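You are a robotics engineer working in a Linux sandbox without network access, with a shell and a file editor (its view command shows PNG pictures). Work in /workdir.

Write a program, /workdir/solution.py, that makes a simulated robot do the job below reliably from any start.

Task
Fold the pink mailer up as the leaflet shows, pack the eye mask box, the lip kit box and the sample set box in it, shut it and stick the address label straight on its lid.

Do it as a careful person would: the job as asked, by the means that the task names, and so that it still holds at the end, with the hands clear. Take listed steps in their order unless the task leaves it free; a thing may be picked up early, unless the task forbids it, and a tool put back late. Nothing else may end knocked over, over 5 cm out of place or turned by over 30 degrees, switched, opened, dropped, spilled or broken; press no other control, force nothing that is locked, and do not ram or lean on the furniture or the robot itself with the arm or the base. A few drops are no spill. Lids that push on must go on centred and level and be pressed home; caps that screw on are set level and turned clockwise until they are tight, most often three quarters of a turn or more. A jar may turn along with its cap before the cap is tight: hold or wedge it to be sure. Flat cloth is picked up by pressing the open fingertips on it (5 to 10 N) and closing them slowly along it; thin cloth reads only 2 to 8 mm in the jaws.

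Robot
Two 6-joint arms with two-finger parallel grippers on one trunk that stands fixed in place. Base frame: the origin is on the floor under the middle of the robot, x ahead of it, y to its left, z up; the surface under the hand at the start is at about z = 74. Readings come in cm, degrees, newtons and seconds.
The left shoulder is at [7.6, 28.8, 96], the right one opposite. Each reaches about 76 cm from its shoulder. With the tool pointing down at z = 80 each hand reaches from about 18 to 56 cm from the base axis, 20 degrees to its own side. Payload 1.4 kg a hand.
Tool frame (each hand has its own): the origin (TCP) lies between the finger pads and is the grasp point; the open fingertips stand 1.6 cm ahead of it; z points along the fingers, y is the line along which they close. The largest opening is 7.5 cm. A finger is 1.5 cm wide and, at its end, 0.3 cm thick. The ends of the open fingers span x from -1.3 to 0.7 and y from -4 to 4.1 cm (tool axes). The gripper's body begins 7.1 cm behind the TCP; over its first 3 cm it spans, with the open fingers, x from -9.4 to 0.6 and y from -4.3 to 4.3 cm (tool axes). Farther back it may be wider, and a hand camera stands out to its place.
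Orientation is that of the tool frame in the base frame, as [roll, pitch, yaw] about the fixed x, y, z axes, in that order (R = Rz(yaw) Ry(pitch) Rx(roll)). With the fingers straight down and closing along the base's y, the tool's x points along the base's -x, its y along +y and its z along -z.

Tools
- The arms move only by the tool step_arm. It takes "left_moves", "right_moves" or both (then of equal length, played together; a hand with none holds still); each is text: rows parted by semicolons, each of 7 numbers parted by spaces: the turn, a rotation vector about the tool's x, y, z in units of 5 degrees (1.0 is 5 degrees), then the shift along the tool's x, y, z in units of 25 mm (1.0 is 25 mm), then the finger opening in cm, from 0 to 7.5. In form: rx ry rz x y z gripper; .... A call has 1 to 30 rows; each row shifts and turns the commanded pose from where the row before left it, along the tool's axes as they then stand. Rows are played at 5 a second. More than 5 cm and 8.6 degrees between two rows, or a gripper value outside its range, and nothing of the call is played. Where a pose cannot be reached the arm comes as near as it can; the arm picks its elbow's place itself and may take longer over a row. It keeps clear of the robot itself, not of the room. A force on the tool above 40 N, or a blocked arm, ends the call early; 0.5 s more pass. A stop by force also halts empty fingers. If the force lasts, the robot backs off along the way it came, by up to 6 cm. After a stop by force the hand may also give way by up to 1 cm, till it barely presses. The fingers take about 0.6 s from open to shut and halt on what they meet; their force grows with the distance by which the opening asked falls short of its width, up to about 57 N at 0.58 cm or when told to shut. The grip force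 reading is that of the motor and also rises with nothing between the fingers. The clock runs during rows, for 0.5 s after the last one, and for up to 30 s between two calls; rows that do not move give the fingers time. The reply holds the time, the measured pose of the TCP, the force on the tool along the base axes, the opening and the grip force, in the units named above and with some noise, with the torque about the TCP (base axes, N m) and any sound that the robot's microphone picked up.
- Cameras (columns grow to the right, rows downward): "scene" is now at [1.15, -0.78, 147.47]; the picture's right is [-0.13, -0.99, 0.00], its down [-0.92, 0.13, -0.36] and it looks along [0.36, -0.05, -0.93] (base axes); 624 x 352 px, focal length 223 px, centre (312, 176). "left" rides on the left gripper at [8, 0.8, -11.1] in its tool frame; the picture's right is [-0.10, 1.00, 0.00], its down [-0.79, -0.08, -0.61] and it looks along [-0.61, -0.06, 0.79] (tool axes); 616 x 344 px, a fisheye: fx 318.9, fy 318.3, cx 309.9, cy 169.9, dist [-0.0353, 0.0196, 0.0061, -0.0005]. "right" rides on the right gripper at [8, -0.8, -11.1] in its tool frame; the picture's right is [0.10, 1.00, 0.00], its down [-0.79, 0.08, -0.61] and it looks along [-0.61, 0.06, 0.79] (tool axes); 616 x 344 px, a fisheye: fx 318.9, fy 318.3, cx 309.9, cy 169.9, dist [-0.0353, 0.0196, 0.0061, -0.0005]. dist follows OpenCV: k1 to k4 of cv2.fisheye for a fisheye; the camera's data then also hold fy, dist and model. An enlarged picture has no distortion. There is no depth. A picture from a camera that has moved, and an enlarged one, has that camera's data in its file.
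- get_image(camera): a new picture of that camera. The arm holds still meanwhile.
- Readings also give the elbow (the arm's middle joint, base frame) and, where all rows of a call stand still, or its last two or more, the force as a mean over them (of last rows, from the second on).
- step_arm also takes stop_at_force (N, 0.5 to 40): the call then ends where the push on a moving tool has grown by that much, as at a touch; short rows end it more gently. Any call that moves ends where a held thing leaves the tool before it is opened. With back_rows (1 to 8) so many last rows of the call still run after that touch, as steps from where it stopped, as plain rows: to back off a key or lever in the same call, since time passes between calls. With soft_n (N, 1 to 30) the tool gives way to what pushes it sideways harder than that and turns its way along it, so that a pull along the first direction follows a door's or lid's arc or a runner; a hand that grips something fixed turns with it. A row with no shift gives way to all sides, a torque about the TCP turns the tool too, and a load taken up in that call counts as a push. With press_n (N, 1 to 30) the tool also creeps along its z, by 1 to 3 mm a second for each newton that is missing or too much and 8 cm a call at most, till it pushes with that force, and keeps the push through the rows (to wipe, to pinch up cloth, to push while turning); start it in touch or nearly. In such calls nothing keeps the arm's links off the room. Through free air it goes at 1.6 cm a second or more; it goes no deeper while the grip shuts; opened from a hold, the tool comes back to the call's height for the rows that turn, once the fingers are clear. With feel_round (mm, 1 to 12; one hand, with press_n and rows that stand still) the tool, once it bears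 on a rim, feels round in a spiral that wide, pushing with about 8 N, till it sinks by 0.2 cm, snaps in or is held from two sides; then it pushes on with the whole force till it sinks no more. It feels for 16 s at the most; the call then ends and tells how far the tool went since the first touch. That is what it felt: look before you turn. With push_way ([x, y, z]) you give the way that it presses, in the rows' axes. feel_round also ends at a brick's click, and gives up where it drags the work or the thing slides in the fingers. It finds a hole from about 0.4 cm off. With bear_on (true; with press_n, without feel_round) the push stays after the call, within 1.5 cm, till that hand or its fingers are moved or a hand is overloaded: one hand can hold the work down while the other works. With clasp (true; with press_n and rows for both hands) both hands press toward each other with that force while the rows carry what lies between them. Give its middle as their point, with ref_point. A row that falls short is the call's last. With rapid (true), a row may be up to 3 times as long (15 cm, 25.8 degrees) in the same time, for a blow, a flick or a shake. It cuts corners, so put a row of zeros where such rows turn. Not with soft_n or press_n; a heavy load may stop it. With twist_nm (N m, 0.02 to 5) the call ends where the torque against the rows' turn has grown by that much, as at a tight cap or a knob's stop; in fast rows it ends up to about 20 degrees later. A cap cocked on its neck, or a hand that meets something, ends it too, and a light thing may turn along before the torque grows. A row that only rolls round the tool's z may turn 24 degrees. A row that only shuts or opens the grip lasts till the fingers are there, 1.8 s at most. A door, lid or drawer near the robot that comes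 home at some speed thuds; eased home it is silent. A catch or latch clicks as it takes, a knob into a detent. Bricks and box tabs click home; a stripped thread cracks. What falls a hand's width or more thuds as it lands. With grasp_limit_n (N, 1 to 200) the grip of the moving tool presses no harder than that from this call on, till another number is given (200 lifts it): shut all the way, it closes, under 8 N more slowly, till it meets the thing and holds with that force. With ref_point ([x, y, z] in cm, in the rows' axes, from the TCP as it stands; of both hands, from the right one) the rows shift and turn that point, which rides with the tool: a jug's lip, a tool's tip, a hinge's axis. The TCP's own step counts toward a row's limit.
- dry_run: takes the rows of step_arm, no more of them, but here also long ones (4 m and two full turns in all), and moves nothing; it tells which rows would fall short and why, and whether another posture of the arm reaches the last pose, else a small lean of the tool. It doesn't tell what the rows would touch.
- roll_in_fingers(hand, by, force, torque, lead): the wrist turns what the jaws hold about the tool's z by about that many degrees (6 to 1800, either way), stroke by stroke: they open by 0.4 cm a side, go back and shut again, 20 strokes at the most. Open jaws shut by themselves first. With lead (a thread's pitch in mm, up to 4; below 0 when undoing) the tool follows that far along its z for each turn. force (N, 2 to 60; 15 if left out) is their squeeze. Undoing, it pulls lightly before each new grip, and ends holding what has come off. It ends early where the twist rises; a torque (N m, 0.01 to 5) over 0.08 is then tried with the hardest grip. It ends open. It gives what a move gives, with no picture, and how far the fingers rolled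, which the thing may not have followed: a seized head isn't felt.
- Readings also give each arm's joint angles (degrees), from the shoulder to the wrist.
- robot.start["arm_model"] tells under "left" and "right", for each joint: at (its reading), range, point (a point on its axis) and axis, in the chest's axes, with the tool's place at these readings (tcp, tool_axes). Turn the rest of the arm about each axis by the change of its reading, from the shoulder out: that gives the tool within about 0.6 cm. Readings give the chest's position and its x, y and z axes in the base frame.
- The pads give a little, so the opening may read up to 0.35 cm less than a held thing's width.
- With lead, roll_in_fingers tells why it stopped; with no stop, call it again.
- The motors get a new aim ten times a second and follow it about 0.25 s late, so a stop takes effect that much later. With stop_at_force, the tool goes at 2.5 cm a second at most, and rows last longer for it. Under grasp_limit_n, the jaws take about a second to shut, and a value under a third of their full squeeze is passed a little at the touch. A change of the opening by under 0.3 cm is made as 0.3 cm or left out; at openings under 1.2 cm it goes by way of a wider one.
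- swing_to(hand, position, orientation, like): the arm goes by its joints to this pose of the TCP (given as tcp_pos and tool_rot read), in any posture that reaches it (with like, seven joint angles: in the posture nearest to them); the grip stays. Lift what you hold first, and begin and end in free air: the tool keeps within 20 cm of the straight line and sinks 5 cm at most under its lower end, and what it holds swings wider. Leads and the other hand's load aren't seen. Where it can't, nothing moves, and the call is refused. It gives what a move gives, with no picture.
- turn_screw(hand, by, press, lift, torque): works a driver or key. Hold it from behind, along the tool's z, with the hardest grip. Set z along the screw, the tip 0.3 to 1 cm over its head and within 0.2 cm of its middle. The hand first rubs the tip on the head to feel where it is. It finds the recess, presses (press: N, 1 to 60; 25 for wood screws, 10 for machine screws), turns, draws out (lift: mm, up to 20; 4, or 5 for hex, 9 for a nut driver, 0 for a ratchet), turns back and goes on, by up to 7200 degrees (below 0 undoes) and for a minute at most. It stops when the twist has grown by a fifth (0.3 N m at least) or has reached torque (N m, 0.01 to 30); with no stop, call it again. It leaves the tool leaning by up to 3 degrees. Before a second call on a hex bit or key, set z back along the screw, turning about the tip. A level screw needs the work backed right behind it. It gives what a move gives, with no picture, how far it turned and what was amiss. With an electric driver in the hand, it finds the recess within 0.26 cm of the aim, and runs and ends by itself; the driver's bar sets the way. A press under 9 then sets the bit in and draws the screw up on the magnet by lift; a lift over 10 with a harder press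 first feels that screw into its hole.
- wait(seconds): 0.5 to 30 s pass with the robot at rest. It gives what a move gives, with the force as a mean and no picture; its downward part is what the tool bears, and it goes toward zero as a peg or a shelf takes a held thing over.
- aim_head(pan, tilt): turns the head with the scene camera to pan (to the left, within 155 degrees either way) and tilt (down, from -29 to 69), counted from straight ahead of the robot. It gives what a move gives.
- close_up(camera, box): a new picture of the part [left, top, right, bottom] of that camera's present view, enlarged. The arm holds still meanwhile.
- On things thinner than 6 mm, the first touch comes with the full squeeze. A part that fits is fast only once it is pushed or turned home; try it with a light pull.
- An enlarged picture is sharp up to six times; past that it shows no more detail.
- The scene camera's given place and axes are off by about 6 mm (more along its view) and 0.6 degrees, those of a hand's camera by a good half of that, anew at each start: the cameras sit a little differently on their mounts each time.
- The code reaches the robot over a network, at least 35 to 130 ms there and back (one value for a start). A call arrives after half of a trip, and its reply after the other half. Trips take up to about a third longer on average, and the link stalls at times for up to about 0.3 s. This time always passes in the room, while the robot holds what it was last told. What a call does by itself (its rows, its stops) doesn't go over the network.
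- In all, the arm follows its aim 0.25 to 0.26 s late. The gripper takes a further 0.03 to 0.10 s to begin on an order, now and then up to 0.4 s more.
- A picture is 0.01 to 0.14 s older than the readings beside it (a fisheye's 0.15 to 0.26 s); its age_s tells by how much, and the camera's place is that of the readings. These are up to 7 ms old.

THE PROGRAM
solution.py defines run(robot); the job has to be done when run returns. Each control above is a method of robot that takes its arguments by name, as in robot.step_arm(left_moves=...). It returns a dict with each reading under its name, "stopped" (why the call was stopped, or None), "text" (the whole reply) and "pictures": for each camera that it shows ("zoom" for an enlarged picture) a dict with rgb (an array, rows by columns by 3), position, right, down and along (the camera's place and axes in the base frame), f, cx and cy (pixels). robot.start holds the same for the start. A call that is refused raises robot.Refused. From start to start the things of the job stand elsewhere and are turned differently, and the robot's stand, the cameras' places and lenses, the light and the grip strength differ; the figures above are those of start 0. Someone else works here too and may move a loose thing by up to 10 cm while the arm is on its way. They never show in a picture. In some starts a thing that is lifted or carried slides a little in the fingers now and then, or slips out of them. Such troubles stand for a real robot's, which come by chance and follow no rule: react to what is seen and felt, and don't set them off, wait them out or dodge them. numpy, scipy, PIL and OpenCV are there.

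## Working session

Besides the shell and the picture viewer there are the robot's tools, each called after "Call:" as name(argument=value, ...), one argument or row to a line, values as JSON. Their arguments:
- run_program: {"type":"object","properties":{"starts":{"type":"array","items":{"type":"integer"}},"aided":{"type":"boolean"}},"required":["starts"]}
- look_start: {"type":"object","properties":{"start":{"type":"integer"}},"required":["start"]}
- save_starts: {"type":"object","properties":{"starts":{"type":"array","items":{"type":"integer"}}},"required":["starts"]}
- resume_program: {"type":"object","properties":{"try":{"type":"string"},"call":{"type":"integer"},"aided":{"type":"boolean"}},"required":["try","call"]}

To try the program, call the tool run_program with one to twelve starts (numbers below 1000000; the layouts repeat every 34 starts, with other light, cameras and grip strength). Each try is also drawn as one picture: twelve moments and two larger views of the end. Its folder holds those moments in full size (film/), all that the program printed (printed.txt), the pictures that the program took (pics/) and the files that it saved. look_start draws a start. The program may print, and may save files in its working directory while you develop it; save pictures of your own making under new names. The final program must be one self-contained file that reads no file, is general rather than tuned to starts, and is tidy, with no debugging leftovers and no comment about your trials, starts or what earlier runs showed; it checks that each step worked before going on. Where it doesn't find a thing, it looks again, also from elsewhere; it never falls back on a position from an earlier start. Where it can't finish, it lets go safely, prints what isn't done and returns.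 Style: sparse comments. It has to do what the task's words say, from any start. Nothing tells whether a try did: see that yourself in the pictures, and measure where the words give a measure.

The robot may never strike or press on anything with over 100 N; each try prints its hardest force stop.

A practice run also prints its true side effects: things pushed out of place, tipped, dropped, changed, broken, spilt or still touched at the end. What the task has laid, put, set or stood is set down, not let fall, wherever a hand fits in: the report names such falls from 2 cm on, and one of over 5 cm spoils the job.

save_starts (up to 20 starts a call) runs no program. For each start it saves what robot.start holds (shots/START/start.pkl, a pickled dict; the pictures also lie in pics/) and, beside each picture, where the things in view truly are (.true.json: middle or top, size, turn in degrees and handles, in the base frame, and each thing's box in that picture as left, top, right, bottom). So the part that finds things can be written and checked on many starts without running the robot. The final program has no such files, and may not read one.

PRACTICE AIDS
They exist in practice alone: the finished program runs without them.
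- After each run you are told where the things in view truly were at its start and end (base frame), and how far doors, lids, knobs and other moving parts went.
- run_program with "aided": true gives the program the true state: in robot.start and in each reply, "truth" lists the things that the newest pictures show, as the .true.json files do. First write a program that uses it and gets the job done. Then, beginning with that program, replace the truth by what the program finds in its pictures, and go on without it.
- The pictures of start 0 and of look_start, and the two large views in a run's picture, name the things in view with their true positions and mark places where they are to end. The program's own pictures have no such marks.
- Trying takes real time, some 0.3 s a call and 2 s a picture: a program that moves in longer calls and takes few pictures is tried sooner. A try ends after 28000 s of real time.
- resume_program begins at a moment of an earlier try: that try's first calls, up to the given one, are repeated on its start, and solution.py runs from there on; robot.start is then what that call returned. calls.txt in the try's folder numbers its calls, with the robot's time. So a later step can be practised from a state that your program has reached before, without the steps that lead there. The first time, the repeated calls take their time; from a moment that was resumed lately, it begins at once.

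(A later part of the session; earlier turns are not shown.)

```bash
cd /workdir && wc -l src/*.py dev/*.py && cat src/a_geo.py src/b_arm.py
```

```text
   121 src/a_geo.py
   344 src/b_arm.py
    86 src/c_view.py
   170 src/d_model.py
   245 src/e_fit.py
    82 src/e_gcartons.py
    77 src/e_hlabel.py
    35 src/e_iroom.py
   141 src/f_job.py
    53 src/g_ashove.py
   143 src/g_cartons.py
   317 src/h_walls.py
    83 src/i_sides.py
   186 src/j_lid.py
   166 src/k_label.py
     1 src/y_run.py
   136 dev/base.py
    41 dev/body.py
    30 dev/clear.py
   110 dev/dbg.py
    17 dev/draw.py
   107 dev/dry.py
    16 dev/e.py
    27 dev/e034.py
    23 dev/e035.py
    26 dev/e1.py
    10 dev/env.py
   106 dev/fit.py
    22 dev/geo.py
    22 dev/lay.py
     6 dev/layouts.py
   122 dev/lib.py
    80 dev/model.py
    11 dev/mont.py
     4 dev/p.py
     9 dev/q.py
     9 dev/sub.py
    14 dev/sv.py
    23 dev/t.py
    16 dev/t2.py
    24 dev/t3.py
  3261 total
"""Fold the pink mailer, pack the three boxes, shut it and stick on the label."""
import re
from collections import namedtuple

import cv2
import numpy as np
from scipy.optimize import minimize
from scipy.spatial.transform import Rotation

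TABLE = 74.0
HANDS = ("left", "right")
X, Y, Z = np.eye(3)
TIP = 1.6 * Z
PINCHED, DOUBLE = 0.1, 0.42
DOWN = np.diag([-1.0, 1.0, -1.0])


class Failed(Exception):
    """A step of the job could not be done."""


def V(*a):
    return np.array(a, float)


def unit(v):
    return np.asarray(v, float) / np.linalg.norm(v)


def cs(a):
    return np.cos(np.radians(a)), np.sin(np.radians(a))


def wrap(a, period=360.0):
    return (a + period / 2) % period - period / 2


def turn(v):
    return cv2.Rodrigues(np.radians(np.asarray(v, float)))[0]


def rotvec(R):
    return np.degrees(Rotation.from_matrix(R).as_rotvec())


def rx(a):
    return turn(a * X)


def ry(a):
    return turn(a * Y)


def rz(a):
    return turn(a * Z)


def ori(heading, tilt=0.0, roll=0.0):
    """Fingers tilted from straight down towards the heading, then rolled."""
    return rz(heading) @ ry(-tilt) @ DOWN @ rz(roll)


def bearing(v):
    return float(np.degrees(np.arctan2(v[1], v[0])))


class Pose(namedtuple("Pose", "p R grip push free", defaults=(None, np.zeros(3), False))):
    """A pose of a hand. push: the force (N) of the fingertips; free: reached by the joints, not in a line."""

    def moved(self, shift):
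        return self._replace(p=self.p + shift, push=np.zeros(3))

    def back(self, distance):
        return self.moved(-distance * self.R[:, 2])

    def opened(self, grip):
        return self._replace(grip=grip)

    def pushing(self, push):
        return self._replace(push=push)

    def freely(self):
        return self._replace(free=True)

    def carried(self, before, after):
        """The pose that rides along with a thing (anything with an R and a centre) from one place to the next."""
        Q = after.R @ before.R.T
        return self._replace(p=after.centre + Q @ (self.p - before.centre), R=Q @ self.R)


Block = namedtuple("Block", "centre R half")


def distance(blocks, points):
    """How far each point lies outside the nearest of the blocks."""
    centres, Rs, halves = (np.array(part) for part in zip(*blocks))
    beyond = np.abs((points - centres[:, None]) @ Rs) - halves[:, None]
    return (np.linalg.norm(np.maximum(beyond, 0), axis=-1) + np.minimum(beyond.max(-1), 0)).min(0)


TRUNK = Block(np.zeros(3), np.eye(3), V(16.4, 44.5, 87.5))


def at(point, R, grip=None, finger=0, push=np.zeros(3)):
    """Pose with a fingertip (finger = +-1) or the middle of both tips at the point."""
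    offset = TIP + (finger * grip / 2 * Y if finger else 0)
    return Pose(np.asarray(point, float) - R @ offset, R, grip, push)


def looking_at(point, R, reach):
    """Pose in which a hand's camera shows the point from that far, above the open fingers."""
    return Pose(point - R @ (V(8, 0, -11.1) + reach * unit(V(-0.42, 0, 0.9))), R, 7.5)


def tool(along, closing):
    """Orientation with the fingers pointing along one direction and the tool's y nearest to the other."""
    z = unit(along)
    x = unit(np.cross(closing, z))
    return np.c_[x, np.cross(z, x), z]


class Arm:
    """Kinematics of one arm, with the errors between its readings and its true pose."""
    USED = [0, 1, 3, 4, 5, 6]
    # joint zeros, mount of the arm, mount of the camera (degrees, cm)
    SPREAD = V(1.2, 1.2, 1.2, 1.8, 1.3, 2.2, .3, .3, .3, .6, .6, .05, .3, .3, .3, .25, .25, .25)
    SAG = V(0, 0.09, 0.15, 0.25, 0.45, 0)
    FRICTION = V(0.3, 0.7, 0.45, 0.45, 0.45, 0.35)
    STIFFNESS = V(1.4, 1.4, 1.4, 0.175, 0.175, 0.175)
    HAND = V(*[(x, y, -8.6, 1.5) for x in (-7.9, -4.4, -0.9) for y in (-3, 0, 3)], (-4.4, 0, -13, 3.3),
             (-4.4, 0, -17, 3.3), (-3, 0, -5, 2.5), (1.5, 0, -13.5, 1), (5, 0, -12.7, 1), (8.5, 0, -12, 1.9))
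    FINGER = V((0, 0.2, 1.1, 0.5), (-0.7, 0.4, -0.8, 1.1), (-1.6, 0.6, -3, 1.7))

    def __init__(self, name, start):
        model, chest = start["arm_model"][name], V(*start["chest position"])
        self.name = name
        self.side = 1 if name == "left" else -1
        self.zero = np.array(model["at"])[self.USED]
        self.limits = np.array(model["range"])[self.USED]
        self.points = np.array(model["point"])[self.USED] + chest
        self.axes = np.array([unit(model["axis"][i]) for i in self.USED])
        self.tcp = model["tcp"] + chest
        u, _, vt = np.linalg.svd(np.array(model["tool_axes"]).T)
        self.tool = u @ vt
        self.error = np.zeros(len(self.SPREAD))
        self.q = self.zero.copy()
        self.read(start)
        self.sync(self.read_p, self.read_R)
        self.grip = float(np.clip(self.opening, 0, 7.5))
        self.adrift = False
        self.other = None
        self.rest = at(V(24, 42 * self.side, 100), ori(20 * self.side), 7.5).freely()

    def forward(self, q):
        R, t, points, axes = np.eye(3), np.zeros(3), [], []
        for axis, point, angle in zip(self.axes, self.points, q - self.zero):
            points.append(R @ point + t)
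            axes.append(R @ axis)
            Q = turn(axis * angle)
            t = t + R @ (point - Q @ point)
            R = R @ Q
        return R @ self.tcp + t, R @ self.tool, np.array(points), np.array(axes)

    def inverse(self, p, R, q=None, margin=0.0):
        """Joint angles for a pose and how far they miss it."""
        if q is None:
            heading = self.axes[0, 2] * bearing(p - 24 * R[:, 2] - self.points[0])
            q = V(heading, 35, 110, 20, 90, 0)
        for _ in range(40):
            p1, R1, points, axes = self.forward(q)
            miss = np.r_[p - p1, 20 * cv2.Rodrigues(R @ R1.T)[0].ravel()]
            if np.linalg.norm(miss) < 0.005:
                break
            J = np.r_[np.cross(axes, p1 - points).T, 20 * axes.T]
            step = np.degrees(np.linalg.solve(J.T @ J + 0.3 * np.eye(6), J.T @ miss))
            step *= min(1, 20 / np.abs(step).max())
            q = np.clip(q + step, self.limits[:, 0] + margin, self.limits[:, 1] - margin)
            q[2] = max(q[2], 22)
        return q, float(np.linalg.norm(miss))

    def sag(self, q):
        p, R, points, axes = self.forward(q)
        masses = ((points[1:3].mean(0), 2, 0.9), (points[2:4].mean(0), 3, 1.2),
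                  (points[4], 4, 0.4), (p - 11 * R[:, 2], 6, 0.9))
        torque = np.zeros(6)
        for centre, joints, kg in masses:
            torque[:joints] -= 0.098 * kg * np.cross(axes, centre - points)[:joints, 2]
        return self.SAG * (torque - V(0, 7, 0, 0, 0, 0))

    def true_pose(self, q, error=None):
        e = self.error if error is None else error
        p, R = self.forward(q + e[:6] + self.sag(q))[:2]
        Q = turn(e[9:12])
        return self.points[0] + e[6:9] + Q @ (p - self.points[0]), Q @ R

    def joints_for(self, pose, near=None):
        """Joint readings at which the hand truly has this pose, and by how much it falls short."""
        e, Q = self.error, turn(self.error[9:12])
        p = self.points[0] + Q.T @ (pose.p - self.points[0] - e[6:9])
        q, miss = self.inverse(p, Q.T @ pose.R, None if near is None else near + e[:6], -5.0)
        q = q - e[:6] - self.sag(q)
        return q, miss + np.maximum(0, np.maximum(self.limits[:, 0] + 1.5 - q, q - self.limits[:, 1] + 1.5)).sum()

    def links(self, q):
        """Spheres (centres, radii) along the forearm, the wrist, the hand, its fingers and its camera."""
        p, R, points, _ = self.forward(q)
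        hand = p + V((-3.8, 0, -18.4), (-4.4, 0, -9), (-3, 0, -5), TIP, (0, 0, -14), (8.5, 0, -12)) @ R.T
        ends = ((points[2], 6.0, points[3], 6.0), (points[3], 4.7, points[4], 4.7), (hand[0], 4.3, hand[1], 5.3),
                (hand[2], 3.0, hand[3], 0.0), (hand[4], 1.5, hand[5], 1.5))
        spheres = np.vstack([np.linspace(np.r_[a, r], np.r_[b, s], 7) for a, r, b, s in ends])
        return spheres[:, :3], spheres[:, 3]

    def hull(self, q, grip=None):
        """Spheres (centres, radii) that fill the arm from its elbow on; with the fingers if their opening is given."""
        p, R = self.true_pose(q)
        points, hand = self.forward(q)[2], self.HAND
        if grip is not None:
            hand = np.vstack([hand, *[(self.FINGER + (0, grip / 2, 0, 0)) * (1, k, 1, 1) for k in (-1, 1)]])
        arm = np.vstack([np.linspace(points[2], points[3], 6), np.linspace(points[3], points[4], 3)])
        return np.vstack([arm, p + hand[:, :3] @ R.T]), np.r_[np.full(len(arm), 4.0), hand[:, 3]]

    def outline(self):
        """Spheres (centre, radius) that cover the whole arm as it stands."""
        points = self.forward(self.q)[2]
        upper = np.linspace(np.r_[points[1], 5.5], np.r_[points[2], 7.5], 7)
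        return np.vstack([upper, np.c_[self.links(self.q)]])

    def clearance(self, q, blocks, grip=None):
        centres, radii = self.hull(q, grip)
        return (distance(blocks, centres) - radii).min() if blocks else np.inf

    def gap(self, q, other_q):
        (a, r), (b, s) = self.links(q), self.other.links(other_q)
        return (np.linalg.norm(a[:, None] - b, axis=2) - r[:, None] - s).min()

    def room(self, q):
        """How far the arm stays from the trunk, the table and the ends of its joints' ranges."""
        centres, radii = self.links(q)
        trunk = distance([TRUNK], centres) - radii
        table = (centres[:, 2] - radii - TABLE)[np.r_[0:21, 28:35]]
        # The force reading runs wild where the elbow is all but shut.
        joints = min(*(q - self.limits[:, 0]), *(self.limits[:, 1] - q), self.limits[2, 1] - 9 - q[2])
        return min(trunk.min(), table.min(), joints / 3)

    def rate(self, poses, blocks=(), other_q=None, floor=0.0):
        """The least room along the poses; below zero where they are out of reach. It stops at the floor."""
        q, worst = None, np.inf
        for pose in poses:
            q, miss = self.joints_for(pose, q)
            worst = min(worst, self.room(q), self.clearance(q, blocks)) if miss < 0.1 else -miss
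            if other_q is not None:
                worst = min(worst, self.gap(q, other_q))
            if worst < floor:
                break
        return worst

    def read(self, reply):
        self.read_p = V(*reply[self.name + "_tcp_pos"])
        self.read_R = Rotation.from_euler("xyz", reply[self.name + "_tool_rot"], degrees=True).as_matrix()
        self.q = self.inverse(self.read_p, self.read_R, np.array(reply[self.name + "_joint angles"])[self.USED], -5.0)[0]
        self.opening, self.squeeze = reply[self.name + "_opening"], reply[self.name + "_gripper_force"]
        self.force = V(*reply[self.name + "_contact_force"])

    def sync(self, p, R):
        self.sent = (p, R)
        self.aim = self.inverse(p, R, self.q, -5.0)[0]
        self.lead, self.push = np.zeros(6), np.zeros(3)

    @property
    def pose(self):
        return Pose(*self.true_pose(self.q), self.opening)

    @property
    def goal(self):
        return Pose(*self.true_pose(self.aim), self.grip, self.push)

    def tip(self, finger=0):
        p, R, opening = self.pose[:3]
        return p + R @ (TIP + finger * opening / 2 * Y)

    def counts(self, way, speed, spin):
        """How many steps each leg of the way takes."""
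        legs = zip([self.goal, *way], way)
        return [int(np.ceil(max(np.linalg.norm(b.p - a.p) / speed, np.linalg.norm(rotvec(a.R.T @ b.R)) / spin,
                                np.linalg.norm(b.push - a.push) / 3.5, 0.5) - 0.02)) for a, b in legs]

    def plan(self, way, counts, blocks):
        """Evenly spaced steps along the way: joint readings, opening and push."""
        last, q, out = self.goal, self.aim, []
        for pose, count in zip(way, counts):
            pose = pose._replace(grip=last.grip) if pose.grip is None else pose
            if pose.free:
                out += self.travel(q, last.grip, pose, blocks)
                last, q = pose, out[-1][0]
                continue
            swing = rotvec(last.R.T @ pose.R)
            for k in np.arange(1, count + 1) / count:
                q, miss = self.joints_for(Pose(last.p + k * (pose.p - last.p), last.R @ turn(k * swing)), q)
                if miss > 3.0:
                    raise Failed(f"the {self.name} hand cannot reach {np.round(pose.p)}")
                out.append((np.clip(q, self.limits[:, 0] + 1.5, self.limits[:, 1] - 1.5),
                            last.grip + k * (pose.grip - last.grip), last.push + k * (pose.push - last.push)))
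            last = pose
        return out

    def sweep(self, stops):
        """Joint angles, a row apart, straight from stop to stop."""
        out = []
        for q, end in zip(stops, stops[1:]):
            hands = [self.forward(q + k * (end - q))[:2] for k in np.linspace(0, 1, 9)]
            fastest = max(max(np.linalg.norm(b[0] - a[0]) / 3.6, np.linalg.norm(rotvec(a[1].T @ b[1])) / 6.5)
                          for a, b in zip(hands, hands[1:]))
            out += list(np.linspace(q, end, int(8 * fastest) + 2)[1:])
        return out

    def travel(self, q, grip, pose, blocks):
        """Steps that take the joints from q to the pose, higher up where something is in the way."""
        low, high = self.limits[:, 0] + 1.5, self.limits[:, 1] - 1.5
        end, miss = self.joints_for(pose)
        if miss > 3.0:
            raise Failed(f"the {self.name} hand cannot reach {np.round(pose.p)}")
        end, wide = np.clip(end, low, high), max(grip, pose.grip)

        def spare(joints):
            return min(self.clearance(joints, blocks, wide), self.gap(joints, self.other.aim), self.room(joints) + 1.5)

        def raised(joints, height, back):
            p, R = self.forward(joints)[:2]
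            return self.inverse(p + height * Z - back * R[:, 2], R, joints, 4.0)[0]

        def routes():
            yield []
            for height, back in ((6, 0), (3, 6), (13, 0), (12, 8), (22, 0)):
                up, down = raised(q, height, back), raised(end, height, back)
                yield from ([down], [up], [up, down], [up, self.joints_for(self.rest)[0], down])

        enough, best = min(2.5, spare(q) - 0.2, spare(end) - 0.2), (-np.inf, None)
        for vias in routes():
            path = self.sweep([q, *vias, end])
            best = max(best, (min(map(spare, path)), path), key=lambda option: option[0])
            if best[0] >= enough:
                break
        grips = np.linspace(grip, pose.grip, len(best[1]) + 1)[1:]
        return [(joints, opening, np.zeros(3)) for joints, opening in zip(best[1], grips)]

    def rows(self, steps):
        """Rows for step_arm; each joint is led by its friction and by the push that it has to give."""
        out = []
        for q, grip, push in steps:
            p, R, points, axes = self.forward(q)
            torque = np.cross(axes, p + R @ TIP - points) / 100 @ np.c_[push, self.push]
            give, before = (torque / self.STIFFNESS[:, None]).T
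            self.lead = np.clip(self.lead + 4 * (q - self.aim) + give - before, -self.FRICTION, self.FRICTION)
            p, R = self.forward(np.clip(q + self.lead + give, self.limits[:, 0] + 0.5, self.limits[:, 1] - 0.5))[:2]
            p0, R0 = self.sent
            swing, shift = rotvec(R0.T @ R), R0.T @ (p - p0)
            part = 1 / max(1, np.linalg.norm(swing) / 8.5, np.linalg.norm(shift) / 4.9)
            p, R = p0 + part * R0 @ shift, R0 @ turn(part * swing)
            row = np.r_[part * swing / 5, part * shift / 2.5, np.clip(grip, 0, 7.5)]
            out.append(" ".join(f"{x:.4f}" for x in row))
            self.sent, self.aim, self.grip, self.push = (p, R), q, grip, push
        return "; ".join(out)


class Rig:
    """The robot, moved and read in true coordinates."""
    HEAD_SPREAD = V(.45, .45, .7, .45, .45, .45)

    def __init__(self, robot):
        self.robot = robot
        self.left, self.right = (Arm(name, robot.start) for name in HANDS)
        self.arms = {"left": self.left, "right": self.right}
        self.left.other, self.right.other = self.right, self.left
        self.obstacles = list
        self.head_error = np.zeros(6)
        self.scene = robot.start["pictures"]["scene"]
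        self.reply = robot.start
        self.clicks = 0

    def call(self, name, **args):
        self.reply = getattr(self.robot, name)(**args)
        for arm in self.arms.values():
            if arm.name + "_tcp_pos" in self.reply:
                arm.read(self.reply)
        return self.reply

    def move(self, ways, speed=3.0, spin=6.5, together=False, **options):
        """Play the ways {arm: [poses]}; speed in cm and spin in degrees a row. together: pose for pose in step."""
        for arm, way in ways.items():
            if arm.adrift and way[0].free:
                self.resync(arm)
        counts = {arm: arm.counts(way, speed, spin) for arm, way in ways.items()}
        if together:
            counts = dict.fromkeys(ways, np.max(list(counts.values()), 0))
        plans = {arm: arm.plan(way, counts[arm], self.obstacles()) for arm, way in ways.items()}
        count, done = max(map(len, plans.values())), 0
        plans = {arm: steps + steps[-1:] * (count - len(steps)) for arm, steps in plans.items()}
        while done < count:
            idle = {arm: [(arm.aim, arm.grip, arm.push)] * 2 for arm in self.arms.values() if arm not in plans}
            reply = self.play({arm: steps[done:done + 30] for arm, steps in plans.items()}, **options)
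            short = re.search(r"out of reach[^:]*: row (\d+)", reply["text"])
            if not reply["stopped"]:
                for arm in plans if short else ():
                    self.resync(arm)
                done += int(short[1]) if short else 30
                continue
            if idle:
                self.play(idle)
            slip = re.search(r"row (\d+)[^:]*: the held thing left", reply["text"])
            if not slip:
                return False
            done += max(int(slip[1]) - 1, 1)
        return True

    def play(self, plans, **options):
        reply = self.call("step_arm", **{arm.name + "_moves": arm.rows(steps) for arm, steps in plans.items()}, **options)
        self.clicks += reply["text"].count("click")
        # A stop sets the commands of both hands to their readings.
        for arm in self.arms.values() if reply["stopped"] else ():
            arm.sync(arm.read_p, arm.read_R)
            arm.adrift = True
        return reply

    def go(self, arm, *way, **options):
        return self.move({arm: way}, **options)

    def grip(self, arm, opening, limit=200):
        """Work the fingers alone and wait for them."""
        self.play({arm: [(arm.aim, opening, arm.push)] * 2}, grasp_limit_n=limit)
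        return arm.opening

    def settle(self, arm, pose):
        """Go to a pose in free air and take out what the joints' friction leaves of the way."""
        self.go(arm, pose)
        for _ in range(2):
            miss = pose.p + pose.R @ TIP - arm.tip()
            if np.linalg.norm(miss) > 0.15:
                self.go(arm, arm.goal.moved(0.6 * miss))

    def resync(self, arm):
        """Command the present pose outright, since rows only add to a command that is no longer known exactly."""
        p, R = arm.forward(arm.q)[:2]
        arm.sync(p, R)
        try:
            self.call("swing_to", hand=arm.name, position=p.tolist(), like=np.insert(arm.q, 2, 0).tolist(),
                      orientation=Rotation.from_matrix(R).as_euler("xyz", degrees=True).tolist())
            arm.adrift = False
        except self.robot.Refused:
            arm.adrift = True

    def hand_view(self, arm):
        return View(self.call("get_image", camera=arm.name)["pictures"][arm.name], self, arm)

    def scene_view(self, centre=None, half=None):
        """The whole scene, or an enlargement that spans half (cm) to each side of the centre."""
        if centre is None:
            self.scene = self.call("get_image", camera="scene")["pictures"]["scene"]
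            return View(self.scene, self)
        whole = View(self.scene, self)
        reach = self.scene["f"] * half / ((centre - whole.eye) @ whole.axes[2]) * whole.size / whole.size[0]
        middle = np.clip(whole.px(centre), reach, whole.size - reach)
        box = np.r_[middle - reach, middle + reach].astype(int).tolist()
        return View(self.call("close_up", camera="scene", box=box)["pictures"]["zoom"], self)
```

```bash
cd /workdir && cat src/h_walls.py
```

```text
def ear_pose(m, angle, lean, grip=0, radius=2.4, height=2.9, slope=None, finger=0):
    """Fingers pointing at the back right ear's crease along the slope, their tips where it would be at that angle."""
    R, (c, s) = m.bent(earBR=angle if slope is None else slope).frame("earBR"), cs(lean)
    point = m.bent(earBR=angle).on("earBR", 8.98 + radius, 5.9 + height)
    return at(point, tool(R @ V(-c, -s, 0), R[:, 2]), grip, finger)


def scoop_pose(m, lean, angle, radius, slope=82):
    return ear_pose(m, angle, lean, 4, radius, slope=slope, finger=-1)


def handle_pose(m, angle, wall, grip=0):
    return ear_pose(m.bent(back=wall), angle, 34, grip, height=3.6)


def side_tool(m, side, tilt, lean):
    """Fingers closing across a side wall, pointing inward by the tilt and towards the lid by the lean."""
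    (c, s), (cl, sl) = cs(tilt), cs(lean)
    return tool(m.R @ V(-side * s * cl, sl, -c * cl), m.R @ V(-c, 0, side * s))


def front_pose(m, angle, grip, off=0.0):
    """The left hand's pinch of the front wall from above."""
    m = m.bent(front=angle)
    R, (c, s) = m.frame("front"), cs(32)
    return at(m.on("front", -4.5, -9.7, CARD / 2 + off), tool(R @ V(s, c, 0), R[:, 2]), grip)


def choose_places(job):
    """Shift the working places so that the blank and the left hand stay clear of the feeder, leaflet and wall."""
    blocks, blank = job.fixtures(), job.m

    def blank_room(shift):
        job.shift = shift
        rims = np.vstack([job.place(36, 1, -113).rim(), job.place(39, 1, -96).bent(back=60).rim()])
        return min(distance(blocks, rims).min(), 2.5) + shift @ (0.5, 0.15)

    def hand_room(y):
        m = Mailer.lying(39, y, -88, blank.angles).bent(back=88)
        return 0.1 * y + sum(min(*[job.left.clearance(job.left.joints_for(pose)[0], blocks, 0) for pose in way], 2.0)
                             for way in (flap_approach(m, -1), back_ear_way(m, -1)[:6]))

    job.shift = max((V(x, y) for x in (0, -1, -2) for y in range(0, -9, -1)), key=blank_room)
    job.left_y = max(range(-4, -17, -2), key=hand_room)
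    print("   places", job.shift, job.left_y)  #D


def drag_places(m, goal):
    return [m.towards(goal, share) for share in np.linspace(0, 1, 2 + int(apart(m, goal) / 3))]


def plan_scoop(job, goal):
    """The right hand's lean and the left hand's hold for taking the blank to the goal by its ear, or None."""
    m, things, arm = job.m, job.things(), job.right
    places = drag_places(m, goal)
    room = [distance(things, place.rim()).min() for place in places]
    if min(room) < min(1.0, room[0], room[-1]) - 0.3 or not on_table(job, m(16, 8.8), 1):
        return None
    for lean in (0, -8, 8, -15):
        poses = [scoop_pose(m, lean, *p) for p in ((0, 7), (56, 5.4), (3, 7, 48), (42, 2.4, 45))]
        way = [poses[0].moved(6 * Z), *poses, *[ear_pose(place, 45, lean) for place in places]]
        if arm.rate(way, things, floor=1.0) < 1.0:
            continue
        joints = [arm.joints_for(pose)[0] for pose in poses]
        for point in (m(u, v, CARD) for u, v in ((-4, 5), (-7, 5), (-4, 8.8), (-11, 3))):
            for tilt, swing in ((12, 8), (12, -30), (20, 0), (3, 0)):
                hold = at(point, ori(bearing(point - job.left.points[0]) + swing, tilt), 7)
                if all(job.left.rate([hold, hold.moved(8 * Z)], things, q, 1.5) > 1.5 for q in joints):
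                    return lean, hold
    return None


def shove_blank(job):
    m, goal = job.m, job.place(36, -2, -100)
    edges = ((19, 5.5, Y), (19, -5.5, -Y), (22.4, 3, X), (22.4, -3, X), (7.7, 26, X), (13.5, 19.3, X), (3.5, 29.3, Y),
             (4, -12.1, -Y), (10, -11.9, -Y), (14.4, -8.5, X), (14.4, 8.5, X))
    contacts = [(m(k * u, v), m.R @ (normal * (k, 1, 1))) for u, v, normal in edges for k in (-1, 1)]
    place = shove(job, m, goal, contacts, m.rim(), 14.5, job.things())
    if not place:
        raise Failed("the blank cannot be brought within reach")
    job.m = m.placed(place.centre, place.R)
    job.look(shift=2, spin=8, half=42)


def scoop(job, lean, hold):
    """Lift the back right ear off the table and pinch it, while the left hand holds the blank; False if that missed."""
    rig, arm, left, planned = job.rig, job.right, job.left, job.m
    over = scoop_pose(planned, lean, 0, 7)
    rig.go(left, hold.moved(8 * Z).freely(), hold.moved(3 * Z))
    rig.go(arm, over.moved(6 * Z).freely(), over.moved(3 * Z), over.moved(3 * Z))
    if job.look(dict(earBR=2 + planned["earBR"] / 2), arm) > 2.5:
        return False
    m, hold = job.m, hold.carried(planned, job.m)
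    inward = -m.R[:, 0]

    def tip(*place):
        return scoop_pose(m, lean, *place)

    rig.move({left: [hold.moved(Z), hold, hold.pushing(-16 * Z)], arm: [tip(0, 7).moved(1.3 * Z)]}, speed=0.7)
    if m["earBR"] < 14:
        down, edge = tip(-0.5, 6.44), tip(-0.5, 5.44)
        rig.go(arm, down, down.pushing(-4 * Z), edge.pushing(-3 * Z), edge.pushing(6 * inward - 2.5 * Z), speed=0.7)
        rig.go(arm, *[tip(a, 5.44).pushing(6 * (cs(a / 2)[0] * inward - cs(a / 2)[1] * Z)) for a in range(4, 57, 4)])
        peek(job, arm, "lifted")  #D
        rig.go(arm, tip(45, 6.2), tip(25, 8, 65), speed=2)
    rig.go(arm, tip(3, 7, 48), speed=2)
    rig.go(arm, tip(4, 4.5, 48), tip(15, 3.2, 48), tip(42, 2.4, 45), speed=1)
    rig.go(arm, *[ear_pose(m, 45, lean, grip, finger=-1) for grip in (3, 2, 1)], *[ear_pose(m, 45, lean)] * 3)
    rig.go(left, hold.moved(Z), hold.moved(8 * Z), left.rest)
    job.m = m.bent(earBR=42)
    print("   scooped", lean, arm.opening)  #D
    return arm.opening > PINCHED


def release(job, *arms, opening=3.0, back=8.0):
    """Open the fingers where they are and draw them back."""
    poses = {arm: arm.pose.opened(max(opening, arm.opening)) for arm in arms}
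    job.rig.move({arm: [pose] * 3 + [pose.back(back)] for arm, pose in poses.items()}, grasp_limit_n=200)


def fetch_blank(job):
    """Bring the flat blank to the working place; ends with its back right ear in the right hand."""
    rig, arm, goal = job.rig, job.right, job.place(36, 1, -113).bent(earBR=42)
    job.park(job.left, arm)
    job.look(half=42)
    for _ in range(5):
        for _ in range(12):
            plan = plan_scoop(job, goal)
            if plan:
                break
            shove_blank(job)
        if plan and scoop(job, *plan):
            lean = plan[0]
            rig.go(arm, *[ear_pose(m.bent(back=6), 45, lean) for m in drag_places(job.m, goal)], ear_pose(goal, 42, lean), speed=2)
            job.m = goal
            if arm.opening > PINCHED and job.look() < 3:
                m = job.m
                rig.go(arm, *[ear_pose(m, 42, lean, 1.5)] * 2, handle_pose(m, 42, 0, 1.5), *[handle_pose(m, 42, 0)] * 4)
                if arm.opening > PINCHED:
                    return
        release(job, arm, back=4)
        job.park(job.left, arm)
        job.m = job.m.bent(earBR=min(job.m["earBR"], 12))
        job.look(dict(earBR=8), half=42)
    raise Failed("the blank could not be picked up")


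def crease_back_wall(job):
    """Fold the back wall well over by its ear and keep it there, so that it will stand by itself."""
    rig, arm = job.rig, job.right
    first, last = job.m, job.place(38, 0, -80)

    def sweep(wall):
        m = first.towards(last, np.clip((wall - 20) / 70, 0, 1))
        return handle_pose(m, np.interp(wall, (0, 60, 90, 115), (42, 22, 10, 0)), wall)

    rig.go(arm, *map(sweep, range(10, 141, 10)), sweep(145))
    see(job, "over")  #D
    rig.call("wait", seconds=25)
    rig.go(arm, *map(sweep, range(140, 79, -10)))
    job.m = last.bent(back=80, earBR=14)
    print("   creased", arm.opening)  #D
    if arm.opening < PINCHED:
        raise Failed("the ear slipped from the fingers")


def raise_front_wall(job):
    """Lean the back wall back till the floor tips up, take the front wall and set the floor down again."""
    rig, left, right = job.rig, job.left, job.right
    first, last = job.m, job.place(39, 1, -102)
    rig.go(right, *[handle_pose(first.towards(last, t), 14 + 10 * t, 80 - 40 * t) for t in np.linspace(0, 1, 6)], speed=2, spin=4)
    job.m = last.placed(last.centre, turn(-26 * last.R[:, 0]) @ last.R).bent(back=66, earBR=24)
    job.look(dict(back=6, lid=3, front=2, wingR=8), lift=1.2)
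    tipped = job.m
    wide = front_pose(tipped, 30, 7, -1.5)
    rig.go(left, wide.back(6).moved(6 * Z).freely(), wide.back(6), wide, speed=2)
    rig.go(left, *[front_pose(tipped, 30, *p) for p in ((5, -1), (3, -0.5), (1, 0), (0, 0), (0, 0), (0, 0))])
    print("   front", left.opening)  #D
    if left.opening < PINCHED:
        raise Failed("the front wall was missed")
    flat, shares = job.place(39, 1, -96), np.linspace(0, 1, 8)
    rig.move({left: [front_pose(tipped.towards(flat, t), 30 + 62 * t, 0) for t in shares],
              right: [handle_pose(last.towards(flat, t), 24, 40 + 50 * t, 1.5) for t in shares]}, together=True)
    job.m = flat.bent(front=88, back=75, earBR=15)
    release(job, right, back=6)
    job.park(right)
    see(job, "lowered")  #D
    rig.go(left, left.goal.pushing(-6 * Z), speed=1)
    rig.go(left, left.pose.opened(0), *[left.pose.opened(1.5)] * 3)
    job.m = job.m.bent(front=68)
    job.look(dict(front=8, back=8, lid=1, earBR=10, wingR=8))
    m = job.m = job.m.bent(front=90)
    rig.go(left, front_pose(m, 85, 1.5), *[front_pose(m, 91, 0)] * 4, front_pose(m, 91, 0).pushing(-3 * Z))
    print("   front again", left.opening)  #D
    if left.opening < PINCHED:
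        raise Failed("the front wall slipped from the fingers")


def back_ear_way(m, side):
    """Poses in which a fingertip pushes a back ear right round; low down where the wall is loose, or it would open."""
    name, loose, outward = "earB" + "LR"[side > 0], m["back"] < 82, side * m.R[:, 0]
    m = m.bent(back=63) if loose else m
    way = [at(m.bent(**{name: a}).on(name, side * 12.4, 7.5 if loose else 8.3, -0.35),
              side_tool(m, side, 45, np.interp(a, (0, 130), (18 * (side < 0), 42))), 0) for a in (-20, *range(0, 166 if loose else 196, 15))]
    return [way[0].moved(5 * outward + 5 * Z).freely(), way[0].moved(3 * outward), *way]


def front_ear_way(m, side):
    def tip(angle):
        c, s = cs(angle)
        height, tilt, lean = (3.8, 20, np.interp(angle, (0, 120), (10, 0))) if side > 0 else (4.6, 35, 16)
        return at(m(side * (9 + 3.6 * c + 0.4 * s), -5.9 + 3.6 * s - 0.6 * c, height), side_tool(m, side, tilt, lean), 0)

    return [tip(-30).moved(8 * Z).freely(), tip(-30).moved(3 * Z), *map(tip, range(-30, 181, 15))]


def push_ear(job, side, way, seconds):
    rig, arm = job.rig, job.arm(side)
    rig.go(arm, *way[:3])
    rig.go(arm, *way[3:], speed=2)
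    see(job, "ear", (4 * side, 0, 3), 20)  #D
    rig.call("wait", seconds=seconds)
    rig.go(arm, *way[:6:-1], way[7].moved(5 * side * job.m.R[:, 0] + 7 * Z))


def fold_ears(job, side, enough=80):
    back, front = "earB" + "LR"[side > 0], "earF" + "LR"[side > 0]
    for seconds in (1, 12, 20):
        if min(job.m[back], job.m[front]) >= enough:
            return
        if job.m[back] < enough:
            loose = job.m["back"] < 82
            push_ear(job, side, back_ear_way(job.m, side), seconds + 9 * loose)
            job.m = job.m.bent(back=61 if loose else job.m["back"], **{back: 82})
        if job.m[front] < enough:
            push_ear(job, side, front_ear_way(job.m, side), seconds)
            job.m = job.m.bent(**{front: 88})
        job.park(job.arm(side))
        job.look({"front": 2, "back": 5, "lid": 1, "wingR": 5, back: 12, front: 12}, half=28)
    if min(job.m[back], job.m[front]) < enough - 8:
        raise Failed("an ear does not stay folded")


def pull_back_wall(job):
    """Pinch the back right ear from above and pull its wall upright; it falls back less far than before."""
    rig, arm, m = job.rig, job.right, job.m

    def ear(wall, grip, angle=90):
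        return at(m.bent(back=wall, earBR=angle).on("earBR", 12.18, 9.1), side_tool(m, 1, 0, 35 + 0.4 * (wall - 90)), grip)

    wide = ear(m["back"], 5, m["earBR"])
    rig.go(arm, wide.back(8).freely(), wide)
    rig.go(arm, ear(m["back"], 2), *[ear(m["back"], 0)] * 4, grasp_limit_n=200)
    print("   back ear", arm.opening)  #D
    if arm.opening > PINCHED:
        rig.go(arm, *[ear(wall, 0) for wall in (*np.linspace(m["back"], 94, 5), 94)])
        see(job, "pulled", (4, 0, 3), 20)  #D
        rig.go(arm, *[ear(84, 0)] * 2)
        job.m = m.bent(back=76)
    release(job, arm, back=7)
    job.look(dict(front=2, back=5, earBR=8, earFR=6))


def clamp_ears(job, overlap):
    """Pinch both right ears lightly, drag the back one down till its wall is upright and grip; False if it is not."""
    rig, arm, m = job.rig, job.right, job.m

    def both(wall, grip):
        """Only the last centimetre of the fingers grips, so their tips have to be in the gap between the ears."""
        point = m.bent(back=wall, earBR=90).on("earBR", 14.42 - overlap, 7.2)
        return at(point, side_tool(m, 1, 0, 22 + 0.4 * (wall - 77)), grip)

    wall = m["back"]
    wide = both(wall, 6).moved(2.5 * max(cs(m["earBR"])[0], 0) * m.R[:, 0])
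    rig.go(arm, wide.back(9).freely(), wide)
    rig.settle(arm, both(wall, 1.5))
    start = arm.goal
    for _ in range(6):
        rig.go(arm, *[start.opened(0)] * 6, grasp_limit_n=1)
        print("   both ears", arm.opening, arm.squeeze)  #D
        if arm.squeeze < 9:
            break
        rig.grip(arm, 1.5, 4)
    spy(job, job.left, m(8.9, 0, 3.5), 5, "light")  #D
    for _ in range(9):
        short = 87 - job.m["back"]
        if abs(short) < 2.5 or wall > 106:
            break
        wall += np.sign(short) * np.clip(0.7 * abs(short) + 3 * (wall == m["back"]), 3, 9)
        rig.go(arm, *[both(wall, 0).moved(start.p - both(m["back"], 0).p)] * 2, speed=0.5)
        job.look(dict(back=5, lid=0.5), shift=0.3, spin=1)
    print("   dragged", arm.opening, arm.squeeze, wall)  #D
    rig.go(arm, *[arm.goal] * 5, grasp_limit_n=200)
    print("   clamped", arm.opening)  #D
    spy(job, job.left, m(8.9, 0, 3.5), 5, "hard")  #D
    return arm.opening > PINCHED and 83 < job.m["back"] < 90


def clamp_walls(job):
    """With the left hand on the front wall, get both walls upright in one pinch of the right hand."""
    for _ in range(4):
        fold_ears(job, 1, 66)
        if job.m["back"] < 72:
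            pull_back_wall(job)
        if job.m["back"] > 69:
            if clamp_ears(job):
                release(job, job.left, opening=2)
                job.park(job.left)
                job.m = job.m.bent(front=89, earBR=88, earFR=88)
                job.look(dict(front=2, back=4, lid=1))
                return
            release(job, job.right, back=9)
            job.m = job.m.bent(back=min(job.m["back"], 75))
            job.look(dict(front=2, back=6, earBR=8, earFR=6))
    raise Failed("the back wall could not be set upright")
```

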